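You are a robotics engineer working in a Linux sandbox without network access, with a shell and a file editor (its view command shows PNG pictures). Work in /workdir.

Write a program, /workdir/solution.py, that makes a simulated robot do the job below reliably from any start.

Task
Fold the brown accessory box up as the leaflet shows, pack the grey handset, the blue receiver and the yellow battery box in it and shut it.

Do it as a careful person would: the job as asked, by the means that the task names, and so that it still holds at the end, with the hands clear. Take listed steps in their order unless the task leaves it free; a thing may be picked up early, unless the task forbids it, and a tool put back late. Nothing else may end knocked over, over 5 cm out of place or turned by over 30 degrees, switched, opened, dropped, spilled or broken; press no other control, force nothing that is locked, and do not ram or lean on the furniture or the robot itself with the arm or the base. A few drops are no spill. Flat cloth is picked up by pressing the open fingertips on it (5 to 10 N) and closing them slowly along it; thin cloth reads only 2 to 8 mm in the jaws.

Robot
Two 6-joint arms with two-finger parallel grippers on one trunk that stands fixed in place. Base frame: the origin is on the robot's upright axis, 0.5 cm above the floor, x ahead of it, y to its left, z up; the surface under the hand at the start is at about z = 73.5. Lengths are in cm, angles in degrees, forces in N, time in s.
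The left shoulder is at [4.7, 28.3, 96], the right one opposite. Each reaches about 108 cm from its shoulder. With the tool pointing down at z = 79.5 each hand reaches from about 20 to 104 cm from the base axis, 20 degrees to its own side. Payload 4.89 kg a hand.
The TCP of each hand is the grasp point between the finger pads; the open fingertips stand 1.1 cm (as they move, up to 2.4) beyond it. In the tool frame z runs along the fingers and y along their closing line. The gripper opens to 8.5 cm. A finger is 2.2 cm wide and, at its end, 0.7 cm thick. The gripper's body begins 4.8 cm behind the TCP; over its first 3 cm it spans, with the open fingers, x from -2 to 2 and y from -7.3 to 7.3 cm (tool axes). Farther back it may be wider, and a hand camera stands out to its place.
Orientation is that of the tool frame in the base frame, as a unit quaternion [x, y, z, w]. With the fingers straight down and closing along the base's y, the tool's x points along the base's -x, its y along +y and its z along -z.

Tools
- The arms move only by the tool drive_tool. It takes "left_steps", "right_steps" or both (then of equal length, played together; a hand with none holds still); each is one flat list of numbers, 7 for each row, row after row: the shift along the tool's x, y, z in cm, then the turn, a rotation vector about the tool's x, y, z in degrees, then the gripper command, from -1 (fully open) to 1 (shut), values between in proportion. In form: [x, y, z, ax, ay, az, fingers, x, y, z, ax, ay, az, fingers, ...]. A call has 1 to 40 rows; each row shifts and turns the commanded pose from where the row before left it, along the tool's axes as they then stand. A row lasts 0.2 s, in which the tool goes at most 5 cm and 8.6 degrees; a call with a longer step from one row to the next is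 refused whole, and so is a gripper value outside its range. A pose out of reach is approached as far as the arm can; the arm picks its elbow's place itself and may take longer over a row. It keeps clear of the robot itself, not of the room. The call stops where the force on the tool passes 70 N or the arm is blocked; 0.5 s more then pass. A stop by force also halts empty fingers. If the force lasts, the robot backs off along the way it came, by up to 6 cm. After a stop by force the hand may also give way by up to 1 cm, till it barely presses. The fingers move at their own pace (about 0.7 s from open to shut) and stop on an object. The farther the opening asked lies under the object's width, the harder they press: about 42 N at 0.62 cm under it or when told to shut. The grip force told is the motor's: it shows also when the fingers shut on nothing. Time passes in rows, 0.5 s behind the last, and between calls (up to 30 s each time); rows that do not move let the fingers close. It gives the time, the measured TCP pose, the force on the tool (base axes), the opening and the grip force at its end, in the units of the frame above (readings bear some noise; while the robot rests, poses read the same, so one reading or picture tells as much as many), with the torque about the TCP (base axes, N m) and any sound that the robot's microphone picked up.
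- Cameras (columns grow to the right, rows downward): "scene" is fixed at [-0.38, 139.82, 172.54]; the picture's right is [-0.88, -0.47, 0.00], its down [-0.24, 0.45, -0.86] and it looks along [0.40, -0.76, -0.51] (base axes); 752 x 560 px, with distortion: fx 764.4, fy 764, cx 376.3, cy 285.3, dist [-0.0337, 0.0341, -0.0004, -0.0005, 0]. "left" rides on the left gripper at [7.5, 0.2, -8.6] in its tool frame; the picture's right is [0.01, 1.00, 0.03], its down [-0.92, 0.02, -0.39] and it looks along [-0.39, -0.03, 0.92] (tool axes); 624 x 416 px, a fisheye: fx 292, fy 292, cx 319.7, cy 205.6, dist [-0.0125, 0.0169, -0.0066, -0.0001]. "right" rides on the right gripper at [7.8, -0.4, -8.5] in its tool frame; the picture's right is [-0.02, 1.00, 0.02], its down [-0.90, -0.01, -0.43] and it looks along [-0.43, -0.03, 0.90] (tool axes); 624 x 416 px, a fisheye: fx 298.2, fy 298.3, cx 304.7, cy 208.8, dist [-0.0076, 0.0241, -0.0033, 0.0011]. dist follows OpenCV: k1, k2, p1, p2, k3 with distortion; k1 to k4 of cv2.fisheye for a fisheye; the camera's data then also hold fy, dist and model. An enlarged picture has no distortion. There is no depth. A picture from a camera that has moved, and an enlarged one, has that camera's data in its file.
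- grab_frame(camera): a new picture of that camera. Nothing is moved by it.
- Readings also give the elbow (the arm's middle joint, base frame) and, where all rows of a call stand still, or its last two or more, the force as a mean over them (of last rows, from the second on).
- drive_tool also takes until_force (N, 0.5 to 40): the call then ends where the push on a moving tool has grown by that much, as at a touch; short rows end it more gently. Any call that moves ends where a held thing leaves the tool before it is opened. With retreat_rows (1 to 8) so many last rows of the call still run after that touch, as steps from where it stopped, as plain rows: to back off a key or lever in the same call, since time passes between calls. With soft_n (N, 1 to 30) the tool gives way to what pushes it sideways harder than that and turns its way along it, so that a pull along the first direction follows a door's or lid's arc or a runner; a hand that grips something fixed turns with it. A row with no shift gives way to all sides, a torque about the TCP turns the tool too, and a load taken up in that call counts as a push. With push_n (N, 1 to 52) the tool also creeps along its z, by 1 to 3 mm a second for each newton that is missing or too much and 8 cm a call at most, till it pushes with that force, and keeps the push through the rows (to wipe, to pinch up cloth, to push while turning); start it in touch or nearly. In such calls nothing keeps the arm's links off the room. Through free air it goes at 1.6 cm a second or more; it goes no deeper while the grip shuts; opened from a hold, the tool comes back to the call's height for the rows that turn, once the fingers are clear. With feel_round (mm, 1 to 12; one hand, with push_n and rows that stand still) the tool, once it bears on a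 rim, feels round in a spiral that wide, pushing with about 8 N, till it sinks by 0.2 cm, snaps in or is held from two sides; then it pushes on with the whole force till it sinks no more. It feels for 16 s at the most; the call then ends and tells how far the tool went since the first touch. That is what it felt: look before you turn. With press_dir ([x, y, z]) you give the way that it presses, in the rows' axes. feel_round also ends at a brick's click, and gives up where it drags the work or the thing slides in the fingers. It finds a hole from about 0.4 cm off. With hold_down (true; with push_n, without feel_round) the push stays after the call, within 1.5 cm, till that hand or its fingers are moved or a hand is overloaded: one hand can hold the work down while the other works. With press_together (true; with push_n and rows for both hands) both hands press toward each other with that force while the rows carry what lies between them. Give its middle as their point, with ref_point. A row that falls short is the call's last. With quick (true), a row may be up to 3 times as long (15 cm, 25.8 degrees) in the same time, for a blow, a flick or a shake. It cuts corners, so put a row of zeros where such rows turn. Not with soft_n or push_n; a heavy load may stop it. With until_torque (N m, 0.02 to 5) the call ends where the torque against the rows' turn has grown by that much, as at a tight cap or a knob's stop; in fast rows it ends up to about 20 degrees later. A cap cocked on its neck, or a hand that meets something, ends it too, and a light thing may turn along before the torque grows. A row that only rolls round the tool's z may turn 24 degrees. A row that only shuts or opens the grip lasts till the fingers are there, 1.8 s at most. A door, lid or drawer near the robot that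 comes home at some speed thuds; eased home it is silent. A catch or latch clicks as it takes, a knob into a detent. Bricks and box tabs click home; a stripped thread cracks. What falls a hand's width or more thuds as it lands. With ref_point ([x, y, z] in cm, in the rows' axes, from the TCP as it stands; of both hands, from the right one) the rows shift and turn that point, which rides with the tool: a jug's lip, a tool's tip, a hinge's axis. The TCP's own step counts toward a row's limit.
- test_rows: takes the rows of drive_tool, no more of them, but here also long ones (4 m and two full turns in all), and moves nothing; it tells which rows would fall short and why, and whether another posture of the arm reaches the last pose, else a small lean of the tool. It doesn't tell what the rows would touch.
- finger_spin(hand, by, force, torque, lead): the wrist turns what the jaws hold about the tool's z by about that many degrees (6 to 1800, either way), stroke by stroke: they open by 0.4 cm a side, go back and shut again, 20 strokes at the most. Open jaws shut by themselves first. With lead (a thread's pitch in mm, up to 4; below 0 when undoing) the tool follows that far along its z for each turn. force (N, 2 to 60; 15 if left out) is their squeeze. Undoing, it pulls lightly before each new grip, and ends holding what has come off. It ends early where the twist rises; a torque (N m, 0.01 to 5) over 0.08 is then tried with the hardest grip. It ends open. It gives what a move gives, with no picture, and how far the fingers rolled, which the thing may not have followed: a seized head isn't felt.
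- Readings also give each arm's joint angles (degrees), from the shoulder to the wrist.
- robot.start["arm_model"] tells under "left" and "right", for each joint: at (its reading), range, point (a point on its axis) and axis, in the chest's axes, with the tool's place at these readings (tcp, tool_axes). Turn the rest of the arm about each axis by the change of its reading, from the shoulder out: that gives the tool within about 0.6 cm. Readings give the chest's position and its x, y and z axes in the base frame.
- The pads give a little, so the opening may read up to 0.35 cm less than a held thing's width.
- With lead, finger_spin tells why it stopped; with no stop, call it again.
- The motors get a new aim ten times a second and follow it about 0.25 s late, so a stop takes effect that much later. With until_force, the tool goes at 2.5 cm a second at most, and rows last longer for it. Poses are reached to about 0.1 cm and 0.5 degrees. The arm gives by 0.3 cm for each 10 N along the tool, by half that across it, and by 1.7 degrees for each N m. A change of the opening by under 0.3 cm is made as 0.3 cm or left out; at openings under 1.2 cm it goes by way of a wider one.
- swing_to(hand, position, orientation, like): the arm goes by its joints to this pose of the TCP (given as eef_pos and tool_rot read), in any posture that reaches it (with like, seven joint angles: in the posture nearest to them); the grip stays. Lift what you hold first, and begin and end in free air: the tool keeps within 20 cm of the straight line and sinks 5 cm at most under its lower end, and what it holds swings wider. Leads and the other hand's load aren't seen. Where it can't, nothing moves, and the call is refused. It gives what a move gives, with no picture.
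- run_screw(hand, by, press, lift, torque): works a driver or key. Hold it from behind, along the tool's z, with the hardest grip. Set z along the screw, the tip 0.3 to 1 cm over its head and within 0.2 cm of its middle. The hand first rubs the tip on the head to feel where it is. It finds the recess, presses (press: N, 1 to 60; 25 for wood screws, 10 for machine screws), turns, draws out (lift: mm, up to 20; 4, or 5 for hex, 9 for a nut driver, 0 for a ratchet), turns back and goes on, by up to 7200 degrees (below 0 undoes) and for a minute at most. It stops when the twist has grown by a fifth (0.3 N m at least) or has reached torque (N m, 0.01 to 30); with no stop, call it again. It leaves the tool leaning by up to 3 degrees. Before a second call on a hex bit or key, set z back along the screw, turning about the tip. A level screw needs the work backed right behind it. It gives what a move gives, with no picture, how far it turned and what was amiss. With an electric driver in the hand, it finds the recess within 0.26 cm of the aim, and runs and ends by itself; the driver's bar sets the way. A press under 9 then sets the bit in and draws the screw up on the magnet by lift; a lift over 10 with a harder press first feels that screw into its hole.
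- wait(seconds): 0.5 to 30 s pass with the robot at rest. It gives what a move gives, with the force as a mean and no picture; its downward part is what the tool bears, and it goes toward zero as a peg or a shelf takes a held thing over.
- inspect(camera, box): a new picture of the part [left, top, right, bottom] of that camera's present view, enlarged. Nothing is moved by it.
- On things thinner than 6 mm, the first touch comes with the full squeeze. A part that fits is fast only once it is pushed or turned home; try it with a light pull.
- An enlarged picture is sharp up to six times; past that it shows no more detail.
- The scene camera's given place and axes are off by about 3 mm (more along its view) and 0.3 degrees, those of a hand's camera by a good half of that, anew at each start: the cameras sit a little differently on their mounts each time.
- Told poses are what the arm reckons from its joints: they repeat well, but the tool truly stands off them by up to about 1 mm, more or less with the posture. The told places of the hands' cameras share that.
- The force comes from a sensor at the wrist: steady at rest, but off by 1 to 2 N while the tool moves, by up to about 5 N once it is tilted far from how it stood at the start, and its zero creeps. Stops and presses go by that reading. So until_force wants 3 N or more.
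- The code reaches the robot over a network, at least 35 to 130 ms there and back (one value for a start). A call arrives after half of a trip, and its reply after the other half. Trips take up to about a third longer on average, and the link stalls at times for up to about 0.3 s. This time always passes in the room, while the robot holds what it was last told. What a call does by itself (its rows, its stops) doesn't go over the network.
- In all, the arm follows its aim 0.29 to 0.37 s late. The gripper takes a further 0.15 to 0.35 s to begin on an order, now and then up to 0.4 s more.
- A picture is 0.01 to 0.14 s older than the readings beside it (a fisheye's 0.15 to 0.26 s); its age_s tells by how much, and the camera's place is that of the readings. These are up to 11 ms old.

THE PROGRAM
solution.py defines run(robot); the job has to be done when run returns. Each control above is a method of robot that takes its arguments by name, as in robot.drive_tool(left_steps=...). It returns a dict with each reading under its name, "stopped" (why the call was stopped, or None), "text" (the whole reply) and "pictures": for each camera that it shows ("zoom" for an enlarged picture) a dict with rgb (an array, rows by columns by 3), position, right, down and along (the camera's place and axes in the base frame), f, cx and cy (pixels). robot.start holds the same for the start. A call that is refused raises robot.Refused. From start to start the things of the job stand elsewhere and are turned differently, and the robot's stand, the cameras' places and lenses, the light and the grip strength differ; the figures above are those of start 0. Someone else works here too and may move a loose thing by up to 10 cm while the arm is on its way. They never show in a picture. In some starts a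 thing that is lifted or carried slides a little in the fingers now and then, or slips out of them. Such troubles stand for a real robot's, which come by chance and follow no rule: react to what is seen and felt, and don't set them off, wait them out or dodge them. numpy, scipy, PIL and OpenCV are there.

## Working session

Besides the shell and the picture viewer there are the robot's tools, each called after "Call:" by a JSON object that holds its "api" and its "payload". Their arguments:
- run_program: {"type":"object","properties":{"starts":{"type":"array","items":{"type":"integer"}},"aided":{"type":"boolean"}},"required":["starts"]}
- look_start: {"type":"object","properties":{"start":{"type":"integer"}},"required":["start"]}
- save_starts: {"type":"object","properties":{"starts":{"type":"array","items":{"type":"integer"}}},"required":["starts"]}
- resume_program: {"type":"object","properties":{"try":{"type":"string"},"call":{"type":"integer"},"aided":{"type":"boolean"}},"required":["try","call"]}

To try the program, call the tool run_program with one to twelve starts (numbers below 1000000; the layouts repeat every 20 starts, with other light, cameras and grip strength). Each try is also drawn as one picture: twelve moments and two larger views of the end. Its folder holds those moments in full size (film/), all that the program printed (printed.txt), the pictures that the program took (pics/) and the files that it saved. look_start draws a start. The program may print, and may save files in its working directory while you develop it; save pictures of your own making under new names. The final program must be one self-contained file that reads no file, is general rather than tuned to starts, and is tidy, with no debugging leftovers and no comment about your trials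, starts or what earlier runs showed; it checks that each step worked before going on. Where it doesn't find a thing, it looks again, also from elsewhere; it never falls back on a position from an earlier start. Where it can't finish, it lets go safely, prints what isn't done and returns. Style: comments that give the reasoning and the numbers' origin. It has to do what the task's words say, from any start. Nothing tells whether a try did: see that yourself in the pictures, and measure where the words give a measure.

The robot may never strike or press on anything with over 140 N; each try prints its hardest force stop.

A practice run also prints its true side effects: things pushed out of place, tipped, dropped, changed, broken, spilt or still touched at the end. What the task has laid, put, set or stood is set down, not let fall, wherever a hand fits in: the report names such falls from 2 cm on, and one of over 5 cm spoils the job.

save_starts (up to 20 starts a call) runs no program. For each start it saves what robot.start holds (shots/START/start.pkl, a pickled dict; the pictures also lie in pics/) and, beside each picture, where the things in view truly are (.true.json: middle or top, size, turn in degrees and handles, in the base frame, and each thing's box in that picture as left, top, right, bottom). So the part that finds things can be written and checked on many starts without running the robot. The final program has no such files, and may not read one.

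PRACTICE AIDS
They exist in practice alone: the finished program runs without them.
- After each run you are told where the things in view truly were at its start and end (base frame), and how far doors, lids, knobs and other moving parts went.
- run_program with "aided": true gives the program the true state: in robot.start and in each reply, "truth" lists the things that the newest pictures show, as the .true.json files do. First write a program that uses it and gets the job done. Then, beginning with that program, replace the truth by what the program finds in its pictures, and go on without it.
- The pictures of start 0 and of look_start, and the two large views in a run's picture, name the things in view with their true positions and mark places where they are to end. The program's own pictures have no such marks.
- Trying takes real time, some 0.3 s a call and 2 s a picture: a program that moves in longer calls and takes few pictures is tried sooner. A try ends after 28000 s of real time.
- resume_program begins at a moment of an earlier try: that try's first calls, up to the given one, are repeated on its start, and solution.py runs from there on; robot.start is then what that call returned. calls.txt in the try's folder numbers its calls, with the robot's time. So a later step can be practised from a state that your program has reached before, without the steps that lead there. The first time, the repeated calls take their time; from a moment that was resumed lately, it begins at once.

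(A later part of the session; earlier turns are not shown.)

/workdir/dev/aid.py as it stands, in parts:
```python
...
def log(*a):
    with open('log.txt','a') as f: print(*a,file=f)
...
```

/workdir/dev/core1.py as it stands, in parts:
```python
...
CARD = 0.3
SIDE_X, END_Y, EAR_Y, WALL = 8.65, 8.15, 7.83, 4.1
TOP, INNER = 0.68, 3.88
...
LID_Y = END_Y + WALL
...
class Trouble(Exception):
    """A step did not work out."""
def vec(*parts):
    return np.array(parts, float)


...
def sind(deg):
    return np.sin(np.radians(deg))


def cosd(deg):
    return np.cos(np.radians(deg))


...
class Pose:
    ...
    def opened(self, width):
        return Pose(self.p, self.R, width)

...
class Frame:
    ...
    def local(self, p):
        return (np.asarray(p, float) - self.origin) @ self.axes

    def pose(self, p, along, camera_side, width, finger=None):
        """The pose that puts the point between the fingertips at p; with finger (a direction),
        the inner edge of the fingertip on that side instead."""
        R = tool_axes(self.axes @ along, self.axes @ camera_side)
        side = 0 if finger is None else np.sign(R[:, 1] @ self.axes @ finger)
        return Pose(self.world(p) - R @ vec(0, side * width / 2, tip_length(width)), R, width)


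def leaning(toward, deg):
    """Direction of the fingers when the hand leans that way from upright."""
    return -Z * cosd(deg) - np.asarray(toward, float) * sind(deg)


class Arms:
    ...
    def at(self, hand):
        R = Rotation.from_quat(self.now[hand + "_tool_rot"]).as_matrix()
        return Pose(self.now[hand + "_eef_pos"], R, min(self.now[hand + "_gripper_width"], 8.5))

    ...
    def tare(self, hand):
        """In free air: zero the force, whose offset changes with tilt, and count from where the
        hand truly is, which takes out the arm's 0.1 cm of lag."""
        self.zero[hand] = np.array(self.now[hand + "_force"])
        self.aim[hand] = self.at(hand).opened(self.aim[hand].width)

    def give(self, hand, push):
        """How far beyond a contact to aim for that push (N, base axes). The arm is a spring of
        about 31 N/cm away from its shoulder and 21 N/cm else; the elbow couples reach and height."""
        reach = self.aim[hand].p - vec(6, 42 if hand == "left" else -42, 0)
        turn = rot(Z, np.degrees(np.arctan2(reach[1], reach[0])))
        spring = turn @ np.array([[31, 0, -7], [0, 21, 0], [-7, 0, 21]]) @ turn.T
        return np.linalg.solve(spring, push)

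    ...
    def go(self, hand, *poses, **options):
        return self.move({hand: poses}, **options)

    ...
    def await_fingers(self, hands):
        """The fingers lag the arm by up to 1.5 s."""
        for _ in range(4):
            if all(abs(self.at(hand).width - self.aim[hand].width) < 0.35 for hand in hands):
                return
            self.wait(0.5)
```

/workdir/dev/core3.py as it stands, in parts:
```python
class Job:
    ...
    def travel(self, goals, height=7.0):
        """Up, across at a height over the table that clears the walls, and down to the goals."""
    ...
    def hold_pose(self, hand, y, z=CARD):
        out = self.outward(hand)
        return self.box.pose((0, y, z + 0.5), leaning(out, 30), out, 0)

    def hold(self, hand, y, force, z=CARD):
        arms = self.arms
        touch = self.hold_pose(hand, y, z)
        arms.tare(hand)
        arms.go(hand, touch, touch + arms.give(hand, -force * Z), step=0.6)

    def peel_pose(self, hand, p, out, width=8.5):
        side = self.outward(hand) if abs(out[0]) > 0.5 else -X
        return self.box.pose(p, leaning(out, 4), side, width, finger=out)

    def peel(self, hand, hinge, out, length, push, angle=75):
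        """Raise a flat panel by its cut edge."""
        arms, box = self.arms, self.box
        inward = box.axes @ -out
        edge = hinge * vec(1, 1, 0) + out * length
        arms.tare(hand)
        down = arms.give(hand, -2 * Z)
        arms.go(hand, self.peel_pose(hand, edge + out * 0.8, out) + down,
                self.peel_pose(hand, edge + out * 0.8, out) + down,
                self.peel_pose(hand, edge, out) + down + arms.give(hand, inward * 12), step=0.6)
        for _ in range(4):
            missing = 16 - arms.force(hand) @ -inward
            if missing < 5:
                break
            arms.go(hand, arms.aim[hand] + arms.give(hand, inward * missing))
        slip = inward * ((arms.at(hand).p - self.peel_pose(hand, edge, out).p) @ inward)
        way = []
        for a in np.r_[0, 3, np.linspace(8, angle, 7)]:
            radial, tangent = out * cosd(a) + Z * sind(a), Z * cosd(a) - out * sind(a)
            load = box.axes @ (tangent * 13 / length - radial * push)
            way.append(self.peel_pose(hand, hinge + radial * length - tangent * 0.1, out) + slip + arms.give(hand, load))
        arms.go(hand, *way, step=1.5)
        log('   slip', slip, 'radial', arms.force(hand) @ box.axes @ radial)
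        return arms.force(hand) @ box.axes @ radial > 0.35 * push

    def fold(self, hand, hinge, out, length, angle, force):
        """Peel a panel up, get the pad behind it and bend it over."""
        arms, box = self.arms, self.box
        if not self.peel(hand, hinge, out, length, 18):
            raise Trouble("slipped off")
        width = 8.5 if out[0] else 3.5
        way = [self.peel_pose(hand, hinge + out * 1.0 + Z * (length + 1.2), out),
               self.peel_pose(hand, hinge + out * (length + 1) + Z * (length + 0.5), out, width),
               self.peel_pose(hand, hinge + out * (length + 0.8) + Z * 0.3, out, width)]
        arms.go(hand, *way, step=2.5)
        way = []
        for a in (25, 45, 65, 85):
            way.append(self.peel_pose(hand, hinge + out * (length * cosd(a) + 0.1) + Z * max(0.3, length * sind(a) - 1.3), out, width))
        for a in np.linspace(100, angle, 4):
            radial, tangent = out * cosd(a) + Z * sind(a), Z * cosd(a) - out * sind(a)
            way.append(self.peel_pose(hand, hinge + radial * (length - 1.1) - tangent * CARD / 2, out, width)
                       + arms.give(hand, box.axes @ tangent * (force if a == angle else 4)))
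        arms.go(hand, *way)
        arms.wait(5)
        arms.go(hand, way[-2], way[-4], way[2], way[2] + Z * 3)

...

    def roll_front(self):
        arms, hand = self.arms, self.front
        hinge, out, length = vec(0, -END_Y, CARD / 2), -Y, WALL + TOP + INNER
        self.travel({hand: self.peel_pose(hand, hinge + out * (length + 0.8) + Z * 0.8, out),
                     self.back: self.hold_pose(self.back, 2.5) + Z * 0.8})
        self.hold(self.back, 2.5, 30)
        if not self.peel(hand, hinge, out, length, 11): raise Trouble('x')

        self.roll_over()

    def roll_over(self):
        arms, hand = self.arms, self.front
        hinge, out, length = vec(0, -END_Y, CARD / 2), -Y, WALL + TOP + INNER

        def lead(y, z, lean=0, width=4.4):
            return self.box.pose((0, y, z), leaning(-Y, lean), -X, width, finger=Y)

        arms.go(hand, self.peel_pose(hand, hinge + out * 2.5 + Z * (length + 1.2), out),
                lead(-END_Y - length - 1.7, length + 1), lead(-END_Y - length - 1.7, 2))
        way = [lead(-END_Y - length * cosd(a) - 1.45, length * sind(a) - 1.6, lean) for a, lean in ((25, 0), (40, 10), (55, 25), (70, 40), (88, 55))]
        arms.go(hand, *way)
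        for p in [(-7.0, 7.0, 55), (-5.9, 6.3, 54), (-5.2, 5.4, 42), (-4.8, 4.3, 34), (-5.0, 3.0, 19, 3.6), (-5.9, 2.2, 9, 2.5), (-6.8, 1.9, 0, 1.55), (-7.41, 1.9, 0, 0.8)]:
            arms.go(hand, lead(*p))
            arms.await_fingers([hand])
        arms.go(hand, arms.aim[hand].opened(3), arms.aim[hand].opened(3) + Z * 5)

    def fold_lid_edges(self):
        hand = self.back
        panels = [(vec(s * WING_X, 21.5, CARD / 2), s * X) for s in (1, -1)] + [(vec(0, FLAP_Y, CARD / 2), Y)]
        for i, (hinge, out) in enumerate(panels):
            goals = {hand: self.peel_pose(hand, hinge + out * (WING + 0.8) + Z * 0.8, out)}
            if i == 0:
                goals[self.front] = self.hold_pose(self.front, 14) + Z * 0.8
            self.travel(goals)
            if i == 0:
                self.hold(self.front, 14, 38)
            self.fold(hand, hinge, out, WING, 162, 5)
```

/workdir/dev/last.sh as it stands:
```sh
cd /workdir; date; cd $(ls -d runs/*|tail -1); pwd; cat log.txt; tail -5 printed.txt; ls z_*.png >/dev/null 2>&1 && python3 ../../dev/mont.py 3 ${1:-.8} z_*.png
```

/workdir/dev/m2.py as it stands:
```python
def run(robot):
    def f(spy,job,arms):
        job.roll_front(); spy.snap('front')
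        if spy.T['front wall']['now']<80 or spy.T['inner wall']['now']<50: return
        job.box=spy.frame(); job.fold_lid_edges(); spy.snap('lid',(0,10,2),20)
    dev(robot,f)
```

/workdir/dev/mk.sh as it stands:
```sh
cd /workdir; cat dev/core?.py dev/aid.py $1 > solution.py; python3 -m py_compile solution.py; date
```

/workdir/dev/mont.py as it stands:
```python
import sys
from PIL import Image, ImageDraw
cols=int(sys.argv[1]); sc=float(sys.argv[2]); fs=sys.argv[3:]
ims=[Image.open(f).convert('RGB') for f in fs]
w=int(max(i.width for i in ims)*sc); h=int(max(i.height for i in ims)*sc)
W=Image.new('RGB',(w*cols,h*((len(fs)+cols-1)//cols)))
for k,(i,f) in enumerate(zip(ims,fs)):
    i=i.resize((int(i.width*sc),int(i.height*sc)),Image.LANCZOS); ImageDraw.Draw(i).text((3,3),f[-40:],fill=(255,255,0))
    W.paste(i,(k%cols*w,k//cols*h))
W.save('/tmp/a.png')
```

```bash
cd /workdir && sh dev/last.sh | cut -c1-250; sed -n 40,48p runs/012_start0/calls.txt | cut -c1-100
```

```text
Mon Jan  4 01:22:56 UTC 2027
/workdir/runs/013_start0
0 start 106s LS85 RS85 LF85 RF85 LB87 RB87 box[66.1, -2.7, 73.7] y-3 t0
1 travel 110s lF[-0.4 -0.4 3.1] w0.0 rF[0.1 0.7 0.1] w8.47 box[66.1, -2.7, 73.7] y-4 t0
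2 travel 111s lF[-0.1 -0.5 3.5] w0.0 rF[-0.1 0.5 0.5] w8.47 
3 hold 113s lF[-3.0 -5.0 35.9] w0.0 
4 peel 115s rF[0.0 -13.0 1.5] w8.55 box[66.1, -2.6, 73.7] y-4 t0
5 peel 119s rF[-0.1 0.2 0.1] w8.47 FW4 WT-1 IW-1
   slip [0.01 0.12 0.  ] radial 0.12650267955433997
TROUBLE x
40 96.4 s drive_tool
41 99.3 s drive_tool
42 103.8 s wait
43 105.9 s drive_tool
44 105.9 s grab_frame
45 106.0 s inspect
46 110.8 s drive_tool
47 111.8 s drive_tool
48 113.5 s drive_tool
```

```bash
cd /workdir && python3 - <<'E'
s=open('dev/core3.py').read()
s=s.replace("        arms.go(hand, *way, step=1.5)\n","        if length > 5:\n            for p in way: arms.go(hand, p, step=1.5); log('      ', box.local(arms.at(hand).p - self.peel_pose(hand, edge, out).p + box.origin))\n        else: arms.go(hand, *way, step=1.5)\n")
open('dev/core3.py','w').write(s)
E
sh dev/mk.sh dev/m2.py
```

```text
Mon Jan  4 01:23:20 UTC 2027
```

Call:
{"api": "resume_program", "payload": {"try": "012_start0", "call": 43, "aided": true}}

```text
start 0: the program ran to its end; ended at 125 s after 15 calls; force stops 0; side effects: rk box is still touched; picture: runs/014_start0/film.png
truly, at the start (base frame, cm): brown accessory box middle [72.9, -0.5, 73.7], turned -6.0 degrees; grey handset middle [77.3, -34.2, 74.5], turned 153.0 degrees; brown accessory box inside top [72.9, -0.4, 73.8], turned -6.0 degrees; blue receiver middle [63.0, -35.9, 74.8], turned -40.0 degrees; yellow battery box middle [67.3, 46.1, 74.3], turned -159.0 degrees; brown accessory box left lid wing middle [65.3, 20.6, 73.7], turned to 0.0 degrees (shut 90.0, open 0.0); brown accessory box left back ear middle [63.3, 10.7, 73.7], turned to 0.0 degrees (shut 90.0, open 0.0); brown accessory box lid middle [75.0, 19.3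, 73.7], turned to 0.0 degrees (shut 90.0, open 0.0); brown accessory box lid flap middle [76.0, 28.5, 73.7], turned to 0.0 degrees (shut 90.0, open 0.0); brown accessory box back wall middle [74.0, 9.6, 73.7], turned to -0.0 degrees (shut 90.0, open 0.0); brown accessory box right lid wing middle [84.7, 18.5, 73.7], turned to 0.0 degrees (shut 90.0, open 0.0); brown accessory box left side middle [62.2, 0.6, 73.7], turned to 0.0 degrees (shut 90.0, open 0.0); brown accessory box right back ear middle [84.6, 8.4, 73.7], turned to 0.0 degrees (shut 90.0, open 0.0); brown accessory box left front ear middle [61.2, -9.7, 73.7], turned to -0.0 degrees (shut 90.0, open 0.0); brown accessory box inner wall middle [71.3, -15.4, 73.7], turned to 0.0 degrees (shut 90.0, open 0.0); brown accessory box wall top middle [71.6, -13.1, 73.7], turned to 0.0 degrees (shut 90.0, open 0.0)
truly, at the end (base frame, cm): brown accessory box middle [66.1, -2.6, 73.7], turned -4.0 degrees; grey handset middle [77.3, -34.2, 74.5], turned 153.0 degrees; brown accessory box inside top [66.1, -2.4, 73.8], turned -4.0 degrees; blue receiver middle [63.0, -35.9, 74.8], turned -40.0 degrees; yellow battery box middle [67.3, 46.1, 74.3], turned -159.0 degrees; brown accessory box back wall middle [66.8, 7.7, 73.7], turned to 0.0 degrees (shut 90.0, open 0.0); brown accessory box left back ear middle [60.1, 5.8, 75.9], turned to 86.7 degrees (shut 90.0, open 0.0); brown accessory box right back ear middle [73.1, 5.0, 75.9], turned to 87.0 degrees (shut 90.0, open 0.0); brown accessory box left front ear middle [59.4, -10.2, 75.9], turned to 85.4 degrees (shut 90.0, open 0.0); brown accessory box left side middle [57.3, -2.0, 75.7], turned to 85.3 degrees (shut 90.0, open 0.0); brown accessory box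 right front ear middle [71.9, -11.0, 76.0], turned to 85.3 degrees (shut 90.0, open 0.0); brown accessory box right side middle [74.9, -3.1, 75.7], turned to 84.7 degrees (shut 90.0, open 0.0); brown accessory box front wall middle [65.5, -12.8, 73.7], turned to 0.8 degrees (shut 90.0, open 0.0); brown accessory box wall top middle [65.3, -15.1, 73.7], turned to -0.3 degrees (shut 90.0, open 0.0); brown accessory box inner wall middle [65.2, -17.5, 73.8], turned to -0.0 degrees (shut 90.0, open 0.0); brown accessory box lid middle [67.4, 17.3, 73.7], turned to -0.0 degrees (shut 90.0, open 0.0)
truly, parts that move: brown accessory box left lid wing turns from 90 (shut) to 0 (open) degrees: 0 at the start, 0 to 0.1 on the way, 0.1 at the end; brown accessory box left back ear turns from 90 (shut) to 0 (open) degrees: 0 at the start, 0 to 86.7 on the way, 86.7 at the end; brown accessory box lid turns from 90 (shut) to 0 (open) degrees: 0 at the start, 0 to 0 on the way, -0 at the end; brown accessory box lid flap turns from 90 (shut) to 0 (open) degrees: 0 at the start, 0 to 0 on the way, 0 at the end; brown accessory box back wall turns from 90 (shut) to 0 (open) degrees: -0 at the start, -0 to -0 on the way, 0 at the end; brown accessory box right lid wing turns from 90 (shut) to 0 (open) degrees: 0 at the start, 0 to 0.1 on the way, 0.1 at the end; brown accessory box left side turns from 90 (shut) to 0 (open) degrees: 0 at the start, 0 to 85.3 on the way, 85.3 at the end; brown accessory box right back ear turns from 90 (shut) to 0 (open) degrees: 0 at the start, 0 to 87 on the way, 87 at the end
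```

```bash
cd /workdir && sh dev/last.sh | cut -c1-250
```

```text
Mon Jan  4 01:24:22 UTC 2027
/workdir/runs/014_start0
0 start 106s LS85 RS85 LF85 RF85 LB87 RB87 box[66.1, -2.7, 73.7] y-3 t0
1 travel 110s lF[-0.4 -0.4 3.1] w0.0 rF[0.1 0.7 0.1] w8.47 box[66.1, -2.7, 73.7] y-4 t0
2 travel 111s lF[-0.1 -0.5 3.5] w0.0 rF[-0.1 0.5 0.5] w8.47 
3 hold 113s lF[-3.0 -5.0 35.9] w0.0 
4 peel 115s rF[0.0 -13.0 1.5] w8.55 box[66.1, -2.6, 73.7] y-4 t0
5 peel 116s rF[-0.8 -13.6 0.1] w8.55 WT1 IW1
       [-0.05  0.15  0.13]
6 peel 117s rF[-0.1 -12.4 0.9] w8.55 FW1 WT3 IW3
       [-0.06  0.22  0.56]
7 peel 117s rF[-0.8 -10.3 0.7] w8.55 FW3 WT6 IW5
       [-0.06  0.33  1.3 ]
8 peel 118s rF[0.6 -7.8 0.8] w8.55 FW10 WT10 IW9
       [-0.06  0.8   2.86]
9 peel 120s rF[-0.3 0.1 0.3] w8.47 FW1 IW0
       [-0.11  1.67  4.18]
10 peel 122s rF[0.0 0.1 0.1] w8.47 
       [-0.07  2.6   5.47]
11 peel 123s rF[-0.1 0.7 0.2] w8.47 
       [-0.13  3.74  6.57]
12 peel 124s rF[0.4 0.4 0.1] w8.47 
       [-0.12  5.1   7.39]
13 peel 125s rF[-0.3 0.1 0.6] w8.47 
       [-0.14  6.61  7.91]
   slip [0.01 0.12 0.  ] radial 0.6380211354023746
TROUBLE x
```

```bash
cd /workdir && python3 - <<'E'
s=open('dev/core3.py').read()
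s=s.replace("length, push, angle=75):","length, push, angle=75, sag=0.0):")
s=s.replace("hinge + radial * length - tangent * 0.1, out) + slip","hinge + radial * (length - sag * min(a / 45, 1)) - tangent * 0.1, out) + slip")
s=s.replace("self.peel(hand, hinge, out, length, 11)","self.peel(hand, hinge, out, length, 12, sag=1.0)")
s=s.replace("length * sind(a) - 1.6, lean)","length * sind(a) - 2.0, lean)")
open('dev/core3.py','w').write(s)
E
sh dev/mk.sh dev/m2.py
```

```text
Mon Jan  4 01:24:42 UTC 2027
```

Call:
{"api": "resume_program", "payload": {"try": "012_start0", "call": 43, "aided": true}}

```text
start 0: the program ran to its end; ended at 124 s after 15 calls; force stops 0; side effects: rk box is still touched; picture: runs/015_start0/film.png
truly, at the start (base frame, cm): brown accessory box middle [72.9, -0.5, 73.7], turned -6.0 degrees; grey handset middle [77.3, -34.2, 74.5], turned 153.0 degrees; brown accessory box inside top [72.9, -0.4, 73.8], turned -6.0 degrees; blue receiver middle [63.0, -35.9, 74.8], turned -40.0 degrees; yellow battery box middle [67.3, 46.1, 74.3], turned -159.0 degrees; brown accessory box left lid wing middle [65.3, 20.6, 73.7], turned to 0.0 degrees (shut 90.0, open 0.0); brown accessory box left back ear middle [63.3, 10.7, 73.7], turned to 0.0 degrees (shut 90.0, open 0.0); brown accessory box lid middle [75.0, 19.3, 73.7], turned to 0.0 degrees (shut 90.0, open 0.0); brown accessory box lid flap middle [76.0, 28.5, 73.7], turned to 0.0 degrees (shut 90.0, open 0.0); brown accessory box back wall middle [74.0, 9.6, 73.7], turned to -0.0 degrees (shut 90.0, open 0.0); brown accessory box right lid wing middle [84.7, 18.5, 73.7], turned to 0.0 degrees (shut 90.0, open 0.0); brown accessory box left side middle [62.2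, 0.6, 73.7], turned to 0.0 degrees (shut 90.0, open 0.0); brown accessory box right back ear middle [84.6, 8.4, 73.7], turned to 0.0 degrees (shut 90.0, open 0.0); brown accessory box left front ear middle [61.2, -9.7, 73.7], turned to -0.0 degrees (shut 90.0, open 0.0); brown accessory box inner wall middle [71.3, -15.4, 73.7], turned to 0.0 degrees (shut 90.0, open 0.0); brown accessory box wall top middle [71.6, -13.1, 73.7], turned to 0.0 degrees (shut 90.0, open 0.0)
truly, at the end (base frame, cm): brown accessory box middle [66.1, -2.5, 73.7], turned -4.0 degrees; grey handset middle [77.3, -34.2, 74.5], turned 153.0 degrees; brown accessory box inside top [66.1, -2.4, 73.8], turned -4.0 degrees; blue receiver middle [63.0, -35.9, 74.8], turned -40.0 degrees; yellow battery box middle [67.3, 46.1, 74.3], turned -159.0 degrees; brown accessory box back wall middle [66.8, 7.7, 73.7], turned to 0.0 degrees (shut 90.0, open 0.0); brown accessory box left back ear middle [60.1, 5.8, 75.9], turned to 86.7 degrees (shut 90.0, open 0.0); brown accessory box right back ear middle [73.1, 5.0, 75.9], turned to 87.0 degrees (shut 90.0, open 0.0); brown accessory box left front ear middle [59.4, -10.1, 75.9], turned to 85.4 degrees (shut 90.0, open 0.0); brown accessory box right front ear middle [71.9, -10.9, 76.0], turned to 85.3 degrees (shut 90.0, open 0.0); brown accessory box front wall middle [65.5, -12.7, 73.7], turned to 0.2 degrees (shut 90.0, open 0.0); brown accessory box left side middle [57.3, -2.0, 75.7], turned to 85.3 degrees (shut 90.0, open 0.0); brown accessory box right side middle [74.9, -3.1, 75.7], turned to 84.7 degrees (shut 90.0, open 0.0); brown accessory box wall top middle [65.3, -15.1, 73.8], turned to 13.4 degrees (shut 90.0, open 0.0); brown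 accessory box inner wall middle [65.2, -17.4, 74.3], turned to 0.3 degrees (shut 90.0, open 0.0); brown accessory box lid middle [67.4, 17.4, 73.7], turned to -0.0 degrees (shut 90.0, open 0.0)
truly, parts that move: brown accessory box left lid wing turns from 90 (shut) to 0 (open) degrees: 0 at the start, 0 to 0.1 on the way, 0.1 at the end; brown accessory box left back ear turns from 90 (shut) to 0 (open) degrees: 0 at the start, 0 to 86.7 on the way, 86.7 at the end; brown accessory box lid turns from 90 (shut) to 0 (open) degrees: 0 at the start, 0 to 0 on the way, -0 at the end; brown accessory box lid flap turns from 90 (shut) to 0 (open) degrees: 0 at the start, 0 to 0 on the way, 0 at the end; brown accessory box back wall turns from 90 (shut) to 0 (open) degrees: -0 at the start, -0 to -0 on the way, 0 at the end; brown accessory box right lid wing turns from 90 (shut) to 0 (open) degrees: 0 at the start, 0 to 0.1 on the way, 0.1 at the end; brown accessory box left side turns from 90 (shut) to 0 (open) degrees: 0 at the start, 0 to 85.3 on the way, 85.3 at the end; brown accessory box right back ear turns from 90 (shut) to 0 (open) degrees: 0 at the start, 0 to 87 on the way, 87 at the end
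```

```bash
cd /workdir && sh dev/last.sh | cut -c1-250
```

```text
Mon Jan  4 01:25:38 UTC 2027
/workdir/runs/015_start0
0 start 106s LS85 RS85 LF85 RF85 LB87 RB87 box[66.1, -2.7, 73.7] y-3 t0
1 travel 110s lF[-0.4 -0.4 3.1] w0.0 rF[0.1 0.7 0.1] w8.47 box[66.1, -2.7, 73.7] y-4 t0
2 travel 111s lF[-0.1 -0.5 3.5] w0.0 rF[-0.1 0.5 0.5] w8.47 
3 hold 113s lF[-3.0 -5.0 35.9] w0.0 
4 peel 115s rF[0.0 -13.0 1.5] w8.55 box[66.1, -2.6, 73.7] y-4 t0
5 peel 116s rF[0.3 -15.7 0.2] w8.55 WT1 IW1
       [-0.08  0.17  0.14]
6 peel 117s rF[0.9 -14.4 1.2] w8.55 WT3 IW3
       [-0.07  0.23  0.58]
7 peel 117s rF[0.0 -13.8 1.6] w8.55 FW1 WT8 IW8
       [-0.06  0.43  1.29]
8 peel 118s rF[-0.2 -11.9 3.1] w8.55 FW4 WT16 IW15 box[66.1, -2.5, 73.7] y-4 t0
       [-0.05  1.03  2.83]
9 peel 119s rF[1.5 -6.9 3.7] w8.55 WT36 IW16
       [-0.07  2.16  4.03]
10 peel 121s rF[0.1 -0.1 0.3] w8.47 FW0 WT13 IW0
       [-0.12  3.36  4.86]
11 peel 122s rF[-0.3 0.1 0.4] w8.47 
       [-0.21  4.41  5.73]
12 peel 123s rF[-0.1 0.5 0.1] w8.47 
       [-0.14  5.59  6.39]
13 peel 124s rF[1.0 0.7 0.3] w8.47 
       [-0.19  6.82  6.93]
   slip [0.01 0.12 0.  ] radial 0.17555557707271827
TROUBLE x
```

```bash
cd /workdir && python3 - <<'E'
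s=open('dev/core3.py').read()
s=s.replace("length, push, angle=75, sag=0.0):","length, push, angle=75):")
s=s.replace("hinge + radial * (length - sag * min(a / 45, 1)) - tangent * 0.1, out) + slip","hinge + radial * length - tangent * 0.1, out) + slip")
a=s.index("        if length > 5:"); b=s.index("        log('   slip'")
s=s[:a]+"        arms.go(hand, *way, step=1.5)\n"+s[b:]
old=s[s.index('    def roll_front'):s.index('    def fold_lid_edges')]
new='''    def roll_front(self):
        arms, hand = self.arms, self.front
        hinge, out, length = vec(0, -LID_Y, CARD / 2), -Y, TOP + INNER
        self.travel({hand: self.peel_pose(hand, hinge + out * (length + 0.8) + Z * 0.8, out),
                     self.back: self.hold_pose(self.back, 2.5) + Z * 0.8})
        self.hold(self.back, 2.5, 30)
        if not self.peel(hand, hinge, out, length, 16, 82): raise Trouble('x')

        def lead(y, z, lean, width=4.4):
            return self.box.pose((0, y, z), leaning(-Y, lean), -X, width, finger=Y)

        arms.go(hand, self.peel_pose(hand, hinge + out + Z * (length + 1.5), out),
                self.peel_pose(hand, hinge + out * 10 + Z * (length + 1.5), out), lead(-18.5, 6, 45, 0))
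        arms.await_fingers([hand])
        way = [lead(-END_Y - 6.6 * cosd(a), CARD / 2 + 6.6 * sind(a), 45 + a / 10, 0 if a < 50 else 4.4) for a in (10, 25, 40, 55, 70, 85)]
        arms.go(hand, lead(-18, 1.3, 45, 0))
        for p in way: arms.go(hand, p)
        arms.await_fingers([hand])
        for p in [(-7.0, 6.7, 55), (-5.9, 6.3, 54), (-5.2, 5.4, 42), (-4.8, 4.3, 34), (-5.0, 3.0, 19, 3.6), (-5.9, 2.2, 9, 2.5), (-6.8, 1.9, 0, 1.55), (-7.41, 1.9, 0, 0.8)]:
            arms.go(hand, lead(*p))
            arms.await_fingers([hand])
        arms.go(hand, arms.aim[hand].opened(3), arms.aim[hand].opened(3) + Z * 5)

'''
s=s.replace(old,new)
open('dev/core3.py','w').write(s)
E
sh dev/mk.sh dev/m2.py
```

```text
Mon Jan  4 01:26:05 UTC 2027
```

Call:
{"api": "resume_program", "payload": {"try": "012_start0", "call": 43, "aided": true}}

```text
start 0: the program ran to its end; ended at 117 s after 7 calls; force stops 0; side effects: rk box is still touched; rk box inner is still touched; picture: runs/016_start0/film.png
truly, at the start (base frame, cm): brown accessory box middle [72.9, -0.5, 73.7], turned -6.0 degrees; grey handset middle [77.3, -34.2, 74.5], turned 153.0 degrees; brown accessory box inside top [72.9, -0.4, 73.8], turned -6.0 degrees; blue receiver middle [63.0, -35.9, 74.8], turned -40.0 degrees; yellow battery box middle [67.3, 46.1, 74.3], turned -159.0 degrees; brown accessory box left lid wing middle [65.3, 20.6, 73.7], turned to 0.0 degrees (shut 90.0, open 0.0); brown accessory box left back ear middle [63.3, 10.7, 73.7], turned to 0.0 degrees (shut 90.0, open 0.0); brown accessory box lid middle [75.0, 19.3, 73.7], turned to 0.0 degrees (shut 90.0, open 0.0); brown accessory box lid flap middle [76.0, 28.5, 73.7], turned to 0.0 degrees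 (shut 90.0, open 0.0); brown accessory box back wall middle [74.0, 9.6, 73.7], turned to -0.0 degrees (shut 90.0, open 0.0); brown accessory box right lid wing middle [84.7, 18.5, 73.7], turned to 0.0 degrees (shut 90.0, open 0.0); brown accessory box left side middle [62.2, 0.6, 73.7], turned to 0.0 degrees (shut 90.0, open 0.0); brown accessory box right back ear middle [84.6, 8.4, 73.7], turned to 0.0 degrees (shut 90.0, open 0.0); brown accessory box left front ear middle [61.2, -9.7, 73.7], turned to -0.0 degrees (shut 90.0, open 0.0); brown accessory box inner wall middle [71.3, -15.4, 73.7], turned to 0.0 degrees (shut 90.0, open 0.0); brown accessory box wall top middle [71.6, -13.1, 73.7], turned to 0.0 degrees (shut 90.0, open 0.0)
truly, at the end (base frame, cm): brown accessory box middle [66.1, -2.5, 73.7], turned -4.0 degrees; grey handset middle [77.3, -34.2, 74.5], turned 153.0 degrees; brown accessory box inside top [66.1, -2.3, 73.8], turned -4.0 degrees; blue receiver middle [63.0, -35.9, 74.8], turned -40.0 degrees; yellow battery box middle [67.3, 46.1, 74.3], turned -159.0 degrees; brown accessory box inner wall middle [65.3, -15.4, 76.0], turned to 63.4 degrees (shut 90.0, open 0.0); brown accessory box front wall middle [65.5, -12.7, 73.7], turned to -0.0 degrees (shut 90.0, open 0.0); brown accessory box wall top middle [65.3, -15.1, 73.8], turned to 25.7 degrees (shut 90.0, open 0.0); brown accessory box left front ear middle [59.4, -10.1, 75.9], turned to 85.4 degrees (shut 90.0, open 0.0); brown accessory box right front ear middle [71.9, -10.9, 76.0], turned to 85.3 degrees (shut 90.0, open 0.0); brown accessory box back wall middle [66.8, 7.7, 73.7], turned to 0.0 degrees (shut 90.0, open 0.0); brown accessory box left back ear middle [60.1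, 5.8, 75.9], turned to 86.7 degrees (shut 90.0, open 0.0); brown accessory box right back ear middle [73.1, 5.0, 75.9], turned to 87.0 degrees (shut 90.0, open 0.0); brown accessory box left side middle [57.3, -1.9, 75.7], turned to 85.3 degrees (shut 90.0, open 0.0); brown accessory box right side middle [74.9, -3.1, 75.7], turned to 84.7 degrees (shut 90.0, open 0.0); brown accessory box lid middle [67.4, 17.4, 73.7], turned to -0.0 degrees (shut 90.0, open 0.0)
truly, parts that move: brown accessory box left lid wing turns from 90 (shut) to 0 (open) degrees: 0 at the start, 0 to 0.1 on the way, 0.1 at the end; brown accessory box left back ear turns from 90 (shut) to 0 (open) degrees: 0 at the start, 0 to 86.7 on the way, 86.7 at the end; brown accessory box lid turns from 90 (shut) to 0 (open) degrees: 0 at the start, 0 to 0 on the way, -0 at the end; brown accessory box lid flap turns from 90 (shut) to 0 (open) degrees: 0 at the start, 0 to 0 on the way, 0 at the end; brown accessory box back wall turns from 90 (shut) to 0 (open) degrees: -0 at the start, -0 to -0 on the way, 0 at the end; brown accessory box right lid wing turns from 90 (shut) to 0 (open) degrees: 0 at the start, 0 to 0.1 on the way, 0.1 at the end; brown accessory box left side turns from 90 (shut) to 0 (open) degrees: 0 at the start, 0 to 85.3 on the way, 85.3 at the end; brown accessory box right back ear turns from 90 (shut) to 0 (open) degrees: 0 at the start, 0 to 87 on the way, 87 at the end
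```

```bash
cd /workdir && sh dev/last.sh | cut -c1-250
```

```text
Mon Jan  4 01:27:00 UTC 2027
/workdir/runs/016_start0
0 start 106s LS85 RS85 LF85 RF85 LB87 RB87 box[66.1, -2.7, 73.7] y-3 t0
1 travel 110s lF[-0.4 -0.4 3.1] w0.0 rF[0.1 0.7 0.1] w8.47 box[66.1, -2.7, 73.7] y-4 t0
2 travel 111s lF[-0.1 -0.5 3.5] w0.0 rF[-0.1 0.5 0.5] w8.47 
3 hold 113s lF[-3.0 -5.0 35.9] w0.0 
4 peel 115s rF[0.0 -13.0 1.5] w8.55 box[66.1, -2.6, 73.7] y-4 t0
5 peel 117s rF[3.9 -3.6 4.3] w8.53 WT26 IW63 box[66.1, -2.5, 73.7] y-4 t0
   slip [0.01 0.12 0.  ] radial 4.7732340328393965
TROUBLE x
```

```bash
cd /workdir && sed -i 's/return arms.force(hand) @ box.axes @ radial > 0.35 \* push/return np.linalg.norm(arms.force(hand)) > 2.5/' dev/core3.py && sh dev/mk.sh dev/m2.py
```

```text
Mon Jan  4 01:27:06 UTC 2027
```

Call:
{"api": "resume_program", "payload": {"try": "012_start0", "call": 43, "aided": true}}

```text
start 0: the program ran to its end; ended at 141 s after 25 calls; force stops 0; side effects: rk box is still touched; picture: runs/017_start0/film.png
truly, at the start (base frame, cm): brown accessory box middle [72.9, -0.5, 73.7], turned -6.0 degrees; grey handset middle [77.3, -34.2, 74.5], turned 153.0 degrees; brown accessory box inside top [72.9, -0.4, 73.8], turned -6.0 degrees; blue receiver middle [63.0, -35.9, 74.8], turned -40.0 degrees; yellow battery box middle [67.3, 46.1, 74.3], turned -159.0 degrees; brown accessory box left lid wing middle [65.3, 20.6, 73.7], turned to 0.0 degrees (shut 90.0, open 0.0); brown accessory box left back ear middle [63.3, 10.7, 73.7], turned to 0.0 degrees (shut 90.0, open 0.0); brown accessory box lid middle [75.0, 19.3, 73.7], turned to 0.0 degrees (shut 90.0, open 0.0); brown accessory box lid flap middle [76.0, 28.5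, 73.7], turned to 0.0 degrees (shut 90.0, open 0.0); brown accessory box back wall middle [74.0, 9.6, 73.7], turned to -0.0 degrees (shut 90.0, open 0.0); brown accessory box right lid wing middle [84.7, 18.5, 73.7], turned to 0.0 degrees (shut 90.0, open 0.0); brown accessory box left side middle [62.2, 0.6, 73.7], turned to 0.0 degrees (shut 90.0, open 0.0); brown accessory box right back ear middle [84.6, 8.4, 73.7], turned to 0.0 degrees (shut 90.0, open 0.0); brown accessory box left front ear middle [61.2, -9.7, 73.7], turned to -0.0 degrees (shut 90.0, open 0.0); brown accessory box inner wall middle [71.3, -15.4, 73.7], turned to 0.0 degrees (shut 90.0, open 0.0); brown accessory box wall top middle [71.6, -13.1, 73.7], turned to 0.0 degrees (shut 90.0, open 0.0)
truly, at the end (base frame, cm): brown accessory box middle [66.1, -2.5, 73.7], turned -4.0 degrees; grey handset middle [77.3, -34.2, 74.5], turned 153.0 degrees; brown accessory box inside top [66.1, -2.4, 73.8], turned -4.0 degrees; blue receiver middle [63.0, -35.9, 74.8], turned -40.0 degrees; yellow battery box middle [67.3, 46.1, 74.3], turned -159.0 degrees; brown accessory box inner wall middle [65.6, -11.7, 78.7], turned to 69.5 degrees (shut 90.0, open 0.0); brown accessory box wall top middle [65.5, -13.3, 77.2], turned to 25.9 degrees (shut 90.0, open 0.0); brown accessory box back wall middle [66.8, 7.7, 73.7], turned to 0.0 degrees (shut 90.0, open 0.0); brown accessory box front wall middle [65.5, -12.0, 75.3], turned to 51.7 degrees (shut 90.0, open 0.0); brown accessory box left back ear middle [60.2, 5.8, 75.8], turned to 86.7 degrees (shut 90.0, open 0.0); brown accessory box right back ear middle [73.0, 5.0, 75.8], turned to 87.0 degrees (shut 90.0, open 0.0); brown accessory box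 right front ear middle [71.8, -10.9, 75.9], turned to 85.3 degrees (shut 90.0, open 0.0); brown accessory box left front ear middle [59.4, -10.2, 75.9], turned to 85.5 degrees (shut 90.0, open 0.0); brown accessory box left side middle [57.4, -2.0, 75.7], turned to 87.1 degrees (shut 90.0, open 0.0); brown accessory box right side middle [74.9, -3.1, 75.7], turned to 87.1 degrees (shut 90.0, open 0.0); brown accessory box lid middle [67.4, 17.3, 73.7], turned to -0.0 degrees (shut 90.0, open 0.0)
truly, parts that move: brown accessory box left lid wing turns from 90 (shut) to 0 (open) degrees: 0 at the start, 0 to 0.1 on the way, 0 at the end; brown accessory box left back ear turns from 90 (shut) to 0 (open) degrees: 0 at the start, 0 to 86.7 on the way, 86.7 at the end; brown accessory box lid turns from 90 (shut) to 0 (open) degrees: 0 at the start, 0 to 0 on the way, -0 at the end; brown accessory box lid flap turns from 90 (shut) to 0 (open) degrees: 0 at the start, 0 to 0 on the way, 0 at the end; brown accessory box back wall turns from 90 (shut) to 0 (open) degrees: -0 at the start, -0 to -0 on the way, 0 at the end; brown accessory box right lid wing turns from 90 (shut) to 0 (open) degrees: 0 at the start, 0 to 0.1 on the way, 0.1 at the end; brown accessory box left side turns from 90 (shut) to 0 (open) degrees: 0 at the start, 0 to 87.1 on the way, 87.1 at the end; brown accessory box right back ear turns from 90 (shut) to 0 (open) degrees: 0 at the start, 0 to 87 on the way, 87 at the end
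```

```bash
cd /workdir && sh dev/last.sh | cut -c1-250 | tail -n +8
```

```text
5 peel 117s rF[3.9 -3.6 4.3] w8.53 WT26 IW63 box[66.1, -2.5, 73.7] y-4 t0
   slip [0.01 0.12 0.  ] radial 4.7732340328393965
6 roll_front 120s rF[-0.6 1.3 1.1] w0.0 WT9 IW29
7 roll_front 122s rF[-0.4 1.9 1.5] w0.0 
8 roll_front 123s rF[0.0 -0.6 0.3] w0.0 FW5 WT13 IW35
9 roll_front 124s rF[-0.9 0.3 -0.8] w0.0 FW13 WT15 IW38
10 roll_front 125s rF[-0.1 -1.2 -0.6] w0.0 FW20 WT19 IW45
11 roll_front 127s rF[-1.8 -1.5 1.7] w4.4 FW28 WT21 IW50
12 roll_front 128s rF[-0.5 -1.1 0.8] w4.45 FW38 IW52
13 roll_front 128s rF[0.2 -1.0 1.4] w4.45 FW54 WT22 IW53
14 roll_front 129s rF[0.3 -1.0 2.0] w4.4 LF87 RF87 FW75 WT19 IW47
15 roll_front 130s rF[-0.3 0.3 3.2] w4.45 LF89 RF89 FW86
16 roll_front 131s rF[0.3 1.0 4.6] w4.45 LF90 RF90 FW90 WT23 IW58
17 roll_front 132s rF[0.9 -0.3 6.0] w4.45 LF92 RF92 FW91 WT34 IW67
18 roll_front 133s rF[-1.2 0.8 4.5] w3.67 LF91 RF91 FW90 WT37 IW88
19 roll_front 134s rF[-0.2 1.7 4.0] w2.52 LF89 RF89 FW89 WT34 IW113
20 roll_front 136s rF[0.3 6.9 1.5] w1.73 LS86 RS86 LF90 RF90 FW90 WT38 IW123
21 roll_front 138s rF[1.4 7.3 0.0] w1.2 LS87 RS87 FW91 WT49 IW124
22 wait 138s lF[-2.3 -0.1 36.2] w0.0 rF[3.3 6.5 0.1] w1.05 WT53 IW123
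23 roll_front 141s rF[-0.4 0.2 0.1] w2.95 LF86 RF85 FW52 WT26 IW70
```

```bash
cd /workdir && python3 - <<'E'
s=open('dev/core3.py').read()
s=s.replace("self.peel(hand, hinge, out, length, 16, 82)","self.peel(hand, hinge, out, length, 10, 75)")
s=s.replace("        for p in way: arms.go(hand, p)\n","        arms.go(hand, *way)\n")
open('dev/core3.py','w').write(s)
E
sh dev/mk.sh dev/m2.py
```

```text
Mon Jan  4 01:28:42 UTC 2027
```

Call:
{"api": "resume_program", "payload": {"try": "012_start0", "call": 43, "aided": true}}

```text
start 0: the program ran to its end; ended at 142 s after 23 calls; force stops 0; side effects: rk box is still touched; picture: runs/018_start0/film.png
truly, at the start (base frame, cm): brown accessory box middle [72.9, -0.5, 73.7], turned -6.0 degrees; grey handset middle [77.3, -34.2, 74.5], turned 153.0 degrees; brown accessory box inside top [72.9, -0.4, 73.8], turned -6.0 degrees; blue receiver middle [63.0, -35.9, 74.8], turned -40.0 degrees; yellow battery box middle [67.3, 46.1, 74.3], turned -159.0 degrees; brown accessory box left lid wing middle [65.3, 20.6, 73.7], turned to 0.0 degrees (shut 90.0, open 0.0); brown accessory box left back ear middle [63.3, 10.7, 73.7], turned to 0.0 degrees (shut 90.0, open 0.0); brown accessory box lid middle [75.0, 19.3, 73.7], turned to 0.0 degrees (shut 90.0, open 0.0); brown accessory box lid flap middle [76.0, 28.5, 73.7], turned to 0.0 degrees (shut 90.0, open 0.0); brown accessory box back wall middle [74.0, 9.6, 73.7], turned to -0.0 degrees (shut 90.0, open 0.0); brown accessory box right lid wing middle [84.7, 18.5, 73.7], turned to 0.0 degrees (shut 90.0, open 0.0); brown accessory box left side middle [62.2, 0.6, 73.7], turned to 0.0 degrees (shut 90.0, open 0.0); brown accessory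 box right back ear middle [84.6, 8.4, 73.7], turned to 0.0 degrees (shut 90.0, open 0.0); brown accessory box left front ear middle [61.2, -9.7, 73.7], turned to -0.0 degrees (shut 90.0, open 0.0); brown accessory box inner wall middle [71.3, -15.4, 73.7], turned to 0.0 degrees (shut 90.0, open 0.0); brown accessory box wall top middle [71.6, -13.1, 73.7], turned to 0.0 degrees (shut 90.0, open 0.0)
truly, at the end (base frame, cm): brown accessory box middle [66.1, -2.6, 73.7], turned -4.0 degrees; grey handset middle [77.3, -34.2, 74.5], turned 153.0 degrees; brown accessory box inside top [66.1, -2.4, 73.8], turned -4.0 degrees; blue receiver middle [63.0, -35.9, 74.8], turned -40.0 degrees; yellow battery box middle [67.3, 46.1, 74.3], turned -159.0 degrees; brown accessory box inner wall middle [65.6, -11.5, 78.7], turned to 39.1 degrees (shut 90.0, open 0.0); brown accessory box wall top middle [65.5, -13.2, 77.2], turned to 54.9 degrees (shut 90.0, open 0.0); brown accessory box back wall middle [66.8, 7.6, 73.7], turned to 0.0 degrees (shut 90.0, open 0.0); brown accessory box front wall middle [65.5, -12.1, 75.3], turned to 50.8 degrees (shut 90.0, open 0.0); brown accessory box left back ear middle [60.3, 5.7, 75.7], turned to 86.7 degrees (shut 90.0, open 0.0); brown accessory box right back ear middle [72.9, 4.9, 75.7], turned to 87.0 degrees (shut 90.0, open 0.0); brown accessory box left front ear middle [59.6, -10.2, 75.7], turned to 87.4 degrees (shut 90.0, open 0.0); brown accessory box right front ear middle [71.7, -10.9, 75.7], turned to 87.4 degrees (shut 90.0, open 0.0); brown accessory box left side middle [57.5, -2.1, 75.7], turned to 90.6 degrees (shut 90.0, open 0.0); brown accessory box right side middle [74.7, -3.1, 75.7], turned to 90.6 degrees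 (shut 90.0, open 0.0); brown accessory box lid middle [67.4, 17.3, 73.7], turned to -0.0 degrees (shut 90.0, open 0.0)
truly, parts that move: brown accessory box left lid wing turns from 90 (shut) to 0 (open) degrees: 0 at the start, 0 to 0.1 on the way, 0 at the end; brown accessory box left back ear turns from 90 (shut) to 0 (open) degrees: 0 at the start, 0 to 86.7 on the way, 86.7 at the end; brown accessory box lid turns from 90 (shut) to 0 (open) degrees: 0 at the start, 0 to 0 on the way, -0 at the end; brown accessory box lid flap turns from 90 (shut) to 0 (open) degrees: 0 at the start, 0 to 0 on the way, 0 at the end; brown accessory box back wall turns from 90 (shut) to 0 (open) degrees: -0 at the start, -0 to -0 on the way, 0 at the end; brown accessory box right lid wing turns from 90 (shut) to 0 (open) degrees: 0 at the start, 0 to 0.1 on the way, 0.1 at the end; brown accessory box left side turns from 90 (shut) to 0 (open) degrees: 0 at the start, 0 to 90.6 on the way, 90.6 at the end; brown accessory box right back ear turns from 90 (shut) to 0 (open) degrees: 0 at the start, 0 to 87 on the way, 87 at the end
```

```bash
cd /workdir && sh dev/last.sh | cut -c1-250 | tail -n +8
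```

```text
5 peel 117s rF[3.5 -4.1 3.5] w8.53 WT60 IW18
   slip [0.01 0.12 0.  ] radial 4.4732832101119175
6 roll_front 120s rF[-0.6 1.2 0.9] w0.0 WT27 IW5
7 roll_front 122s rF[-0.8 2.0 1.4] w0.0 
8 roll_front 124s rF[-0.2 -0.5 1.0] w4.4 LF86 FW63 WT47 IW11
9 roll_front 125s rF[0.2 -0.1 1.3] w4.4 LF88 RF88 FW80 WT44 IW10
10 roll_front 126s rF[-0.6 -0.3 3.6] w4.4 LF90 RF90 FW89 WT45
11 roll_front 127s rF[-0.6 -1.2 4.5] w4.45 LF94 RF94 FW91 WT58 IW14
12 roll_front 128s rF[-1.2 -1.5 5.7] w4.45 LS87 RS87 LF96 RF97 WT76 IW17
13 roll_front 129s rF[-1.2 0.8 5.4] w3.65 LS91 RS91 LF94 RF94 WT98 IW18
14 roll_front 131s rF[0.5 5.0 4.4] w2.4 LF92 RF92 FW90 IW43
15 roll_front 133s rF[0.6 3.9 5.0] w1.88 LF90 RF90 FW89 IW58
16 roll_front 134s rF[1.3 9.2 4.6] w1.8 FW88 WT95 IW63
17 wait 135s lF[-2.3 -1.5 36.2] w0.0 rF[1.5 8.9 4.2] w1.75 IW64
18 wait 136s lF[-2.3 -1.7 36.3] w0.0 rF[2.1 8.8 4.6] w1.75 WT94 IW65
19 wait 138s lF[-2.0 -1.8 35.8] w0.0 rF[0.7 8.2 4.5] w1.75 IW66
20 wait 138s lF[-2.4 -2.0 36.1] w0.0 rF[1.5 7.9 4.6] w1.75 WT93
21 roll_front 142s rF[0.0 0.1 0.4] w2.95 LF87 RF87 FW51 WT55 IW39
```

```bash
cd /workdir && python3 - <<'E'
s=open('dev/core3.py').read()
s=s.replace("self.peel(hand, hinge, out, length, 10, 75)","self.peel(hand, hinge, out, length, 18, 82)")
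s=s.replace("hinge, out, length = vec(0, -LID_Y, CARD / 2), -Y, TOP + INNER","hinge, out, length = vec(0, -LID_Y - TOP, CARD / 2), -Y, INNER")
s=s.replace("return self.box.pose((0, y, z), leaning(-Y, lean)","return self.box.pose((-4.5, y, z), leaning(-Y, lean)")
s=s.replace("(-7.41, 1.9, 0, 0.8)]","(-7.4, 1.7, 0, 1.2)]")
s=s.replace("""        arms.go(hand, arms.aim[hand].opened(3), arms""","""        top = self.hold_pose(self.back, -7.7, 4.4) + self.box.axes @ vec(6, 0, -0.4)
        self.travel({self.back: top + Z * 1.5})
        arms.tare(self.back)
        for f in (0, 10, 20, 30, 40):
            arms.go(self.back, top + arms.give(self.back, -f * Z), step=0.6)
        arms.go(self.back, top + Z * 3)
        arms.go(hand, arms.aim[hand].opened(3), arms""")
open('dev/core3.py','w').write(s)
E
sh dev/mk.sh dev/m2.py
```

```text
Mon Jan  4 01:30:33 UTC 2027
```

Call:
{"api": "resume_program", "payload": {"try": "012_start0", "call": 43, "aided": true}}

```text
start 0: the program ran to its end; ended at 135 s after 19 calls; force stops 0; side effects: rk box front is still touched; rk box inner is still touched; picture: runs/019_start0/film.png
truly, at the start (base frame, cm): brown accessory box middle [72.9, -0.5, 73.7], turned -6.0 degrees; grey handset middle [77.3, -34.2, 74.5], turned 153.0 degrees; brown accessory box inside top [72.9, -0.4, 73.8], turned -6.0 degrees; blue receiver middle [63.0, -35.9, 74.8], turned -40.0 degrees; yellow battery box middle [67.3, 46.1, 74.3], turned -159.0 degrees; brown accessory box left lid wing middle [65.3, 20.6, 73.7], turned to 0.0 degrees (shut 90.0, open 0.0); brown accessory box left back ear middle [63.3, 10.7, 73.7], turned to 0.0 degrees (shut 90.0, open 0.0); brown accessory box lid middle [75.0, 19.3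, 73.7], turned to 0.0 degrees (shut 90.0, open 0.0); brown accessory box lid flap middle [76.0, 28.5, 73.7], turned to 0.0 degrees (shut 90.0, open 0.0); brown accessory box back wall middle [74.0, 9.6, 73.7], turned to -0.0 degrees (shut 90.0, open 0.0); brown accessory box right lid wing middle [84.7, 18.5, 73.7], turned to 0.0 degrees (shut 90.0, open 0.0); brown accessory box left side middle [62.2, 0.6, 73.7], turned to 0.0 degrees (shut 90.0, open 0.0); brown accessory box right back ear middle [84.6, 8.4, 73.7], turned to 0.0 degrees (shut 90.0, open 0.0); brown accessory box left front ear middle [61.2, -9.7, 73.7], turned to -0.0 degrees (shut 90.0, open 0.0); brown accessory box inner wall middle [71.3, -15.4, 73.7], turned to 0.0 degrees (shut 90.0, open 0.0); brown accessory box wall top middle [71.6, -13.1, 73.7], turned to 0.0 degrees (shut 90.0, open 0.0)
truly, at the end (base frame, cm): brown accessory box middle [66.0, -3.0, 73.7], turned -3.0 degrees; grey handset middle [77.3, -34.2, 74.5], turned 153.0 degrees; brown accessory box inside top [66.0, -2.8, 73.8], turned -3.0 degrees; blue receiver middle [63.0, -35.9, 74.8], turned -40.0 degrees; yellow battery box middle [67.3, 46.1, 74.3], turned -159.0 degrees; brown accessory box left front ear middle [59.5, -10.5, 75.9], turned to 89.9 degrees (shut 90.0, open 0.0); brown accessory box wall top middle [65.7, -10.8, 78.0], turned to 49.0 degrees (shut 90.0, open 0.0); brown accessory box inner wall middle [65.7, -10.2, 76.2], turned to 121.8 degrees (shut 90.0, open 0.0); brown accessory box front wall middle [65.6, -11.1, 75.7], turned to 90.5 degrees (shut 90.0, open 0.0); brown accessory box left side middle [57.3, -2.6, 75.7], turned to 86.8 degrees (shut 90.0, open 0.0); brown accessory box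 right back ear middle [72.8, 4.7, 75.8], turned to 86.9 degrees (shut 90.0, open 0.0); brown accessory box left back ear middle [60.0, 5.3, 75.8], turned to 86.7 degrees (shut 90.0, open 0.0); brown accessory box back wall middle [66.5, 7.3, 73.7], turned to -0.0 degrees (shut 90.0, open 0.0); brown accessory box right front ear middle [71.9, -11.1, 75.9], turned to 89.9 degrees (shut 90.0, open 0.0); brown accessory box right side middle [74.8, -3.4, 75.7], turned to 86.8 degrees (shut 90.0, open 0.0); brown accessory box lid middle [66.9, 16.9, 73.7], turned to 0.0 degrees (shut 90.0, open 0.0)
truly, parts that move: brown accessory box left lid wing turns from 90 (shut) to 0 (open) degrees: 0 at the start, 0 to 0.1 on the way, 0 at the end; brown accessory box left back ear turns from 90 (shut) to 0 (open) degrees: 0 at the start, 0 to 86.7 on the way, 86.7 at the end; brown accessory box lid turns from 90 (shut) to 0 (open) degrees: 0 at the start, 0 to 0 on the way, 0 at the end; brown accessory box lid flap turns from 90 (shut) to 0 (open) degrees: 0 at the start, 0 to 0 on the way, 0 at the end; brown accessory box back wall turns from 90 (shut) to 0 (open) degrees: -0 at the start, -0 to -0 on the way, -0 at the end; brown accessory box right lid wing turns from 90 (shut) to 0 (open) degrees: 0 at the start, 0 to 0.1 on the way, 0.1 at the end; brown accessory box left side turns from 90 (shut) to 0 (open) degrees: 0 at the start, 0 to 86.8 on the way, 86.8 at the end; brown accessory box right back ear turns from 90 (shut) to 0 (open) degrees: 0 at the start, 0 to 87 on the way, 86.9 at the end
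```

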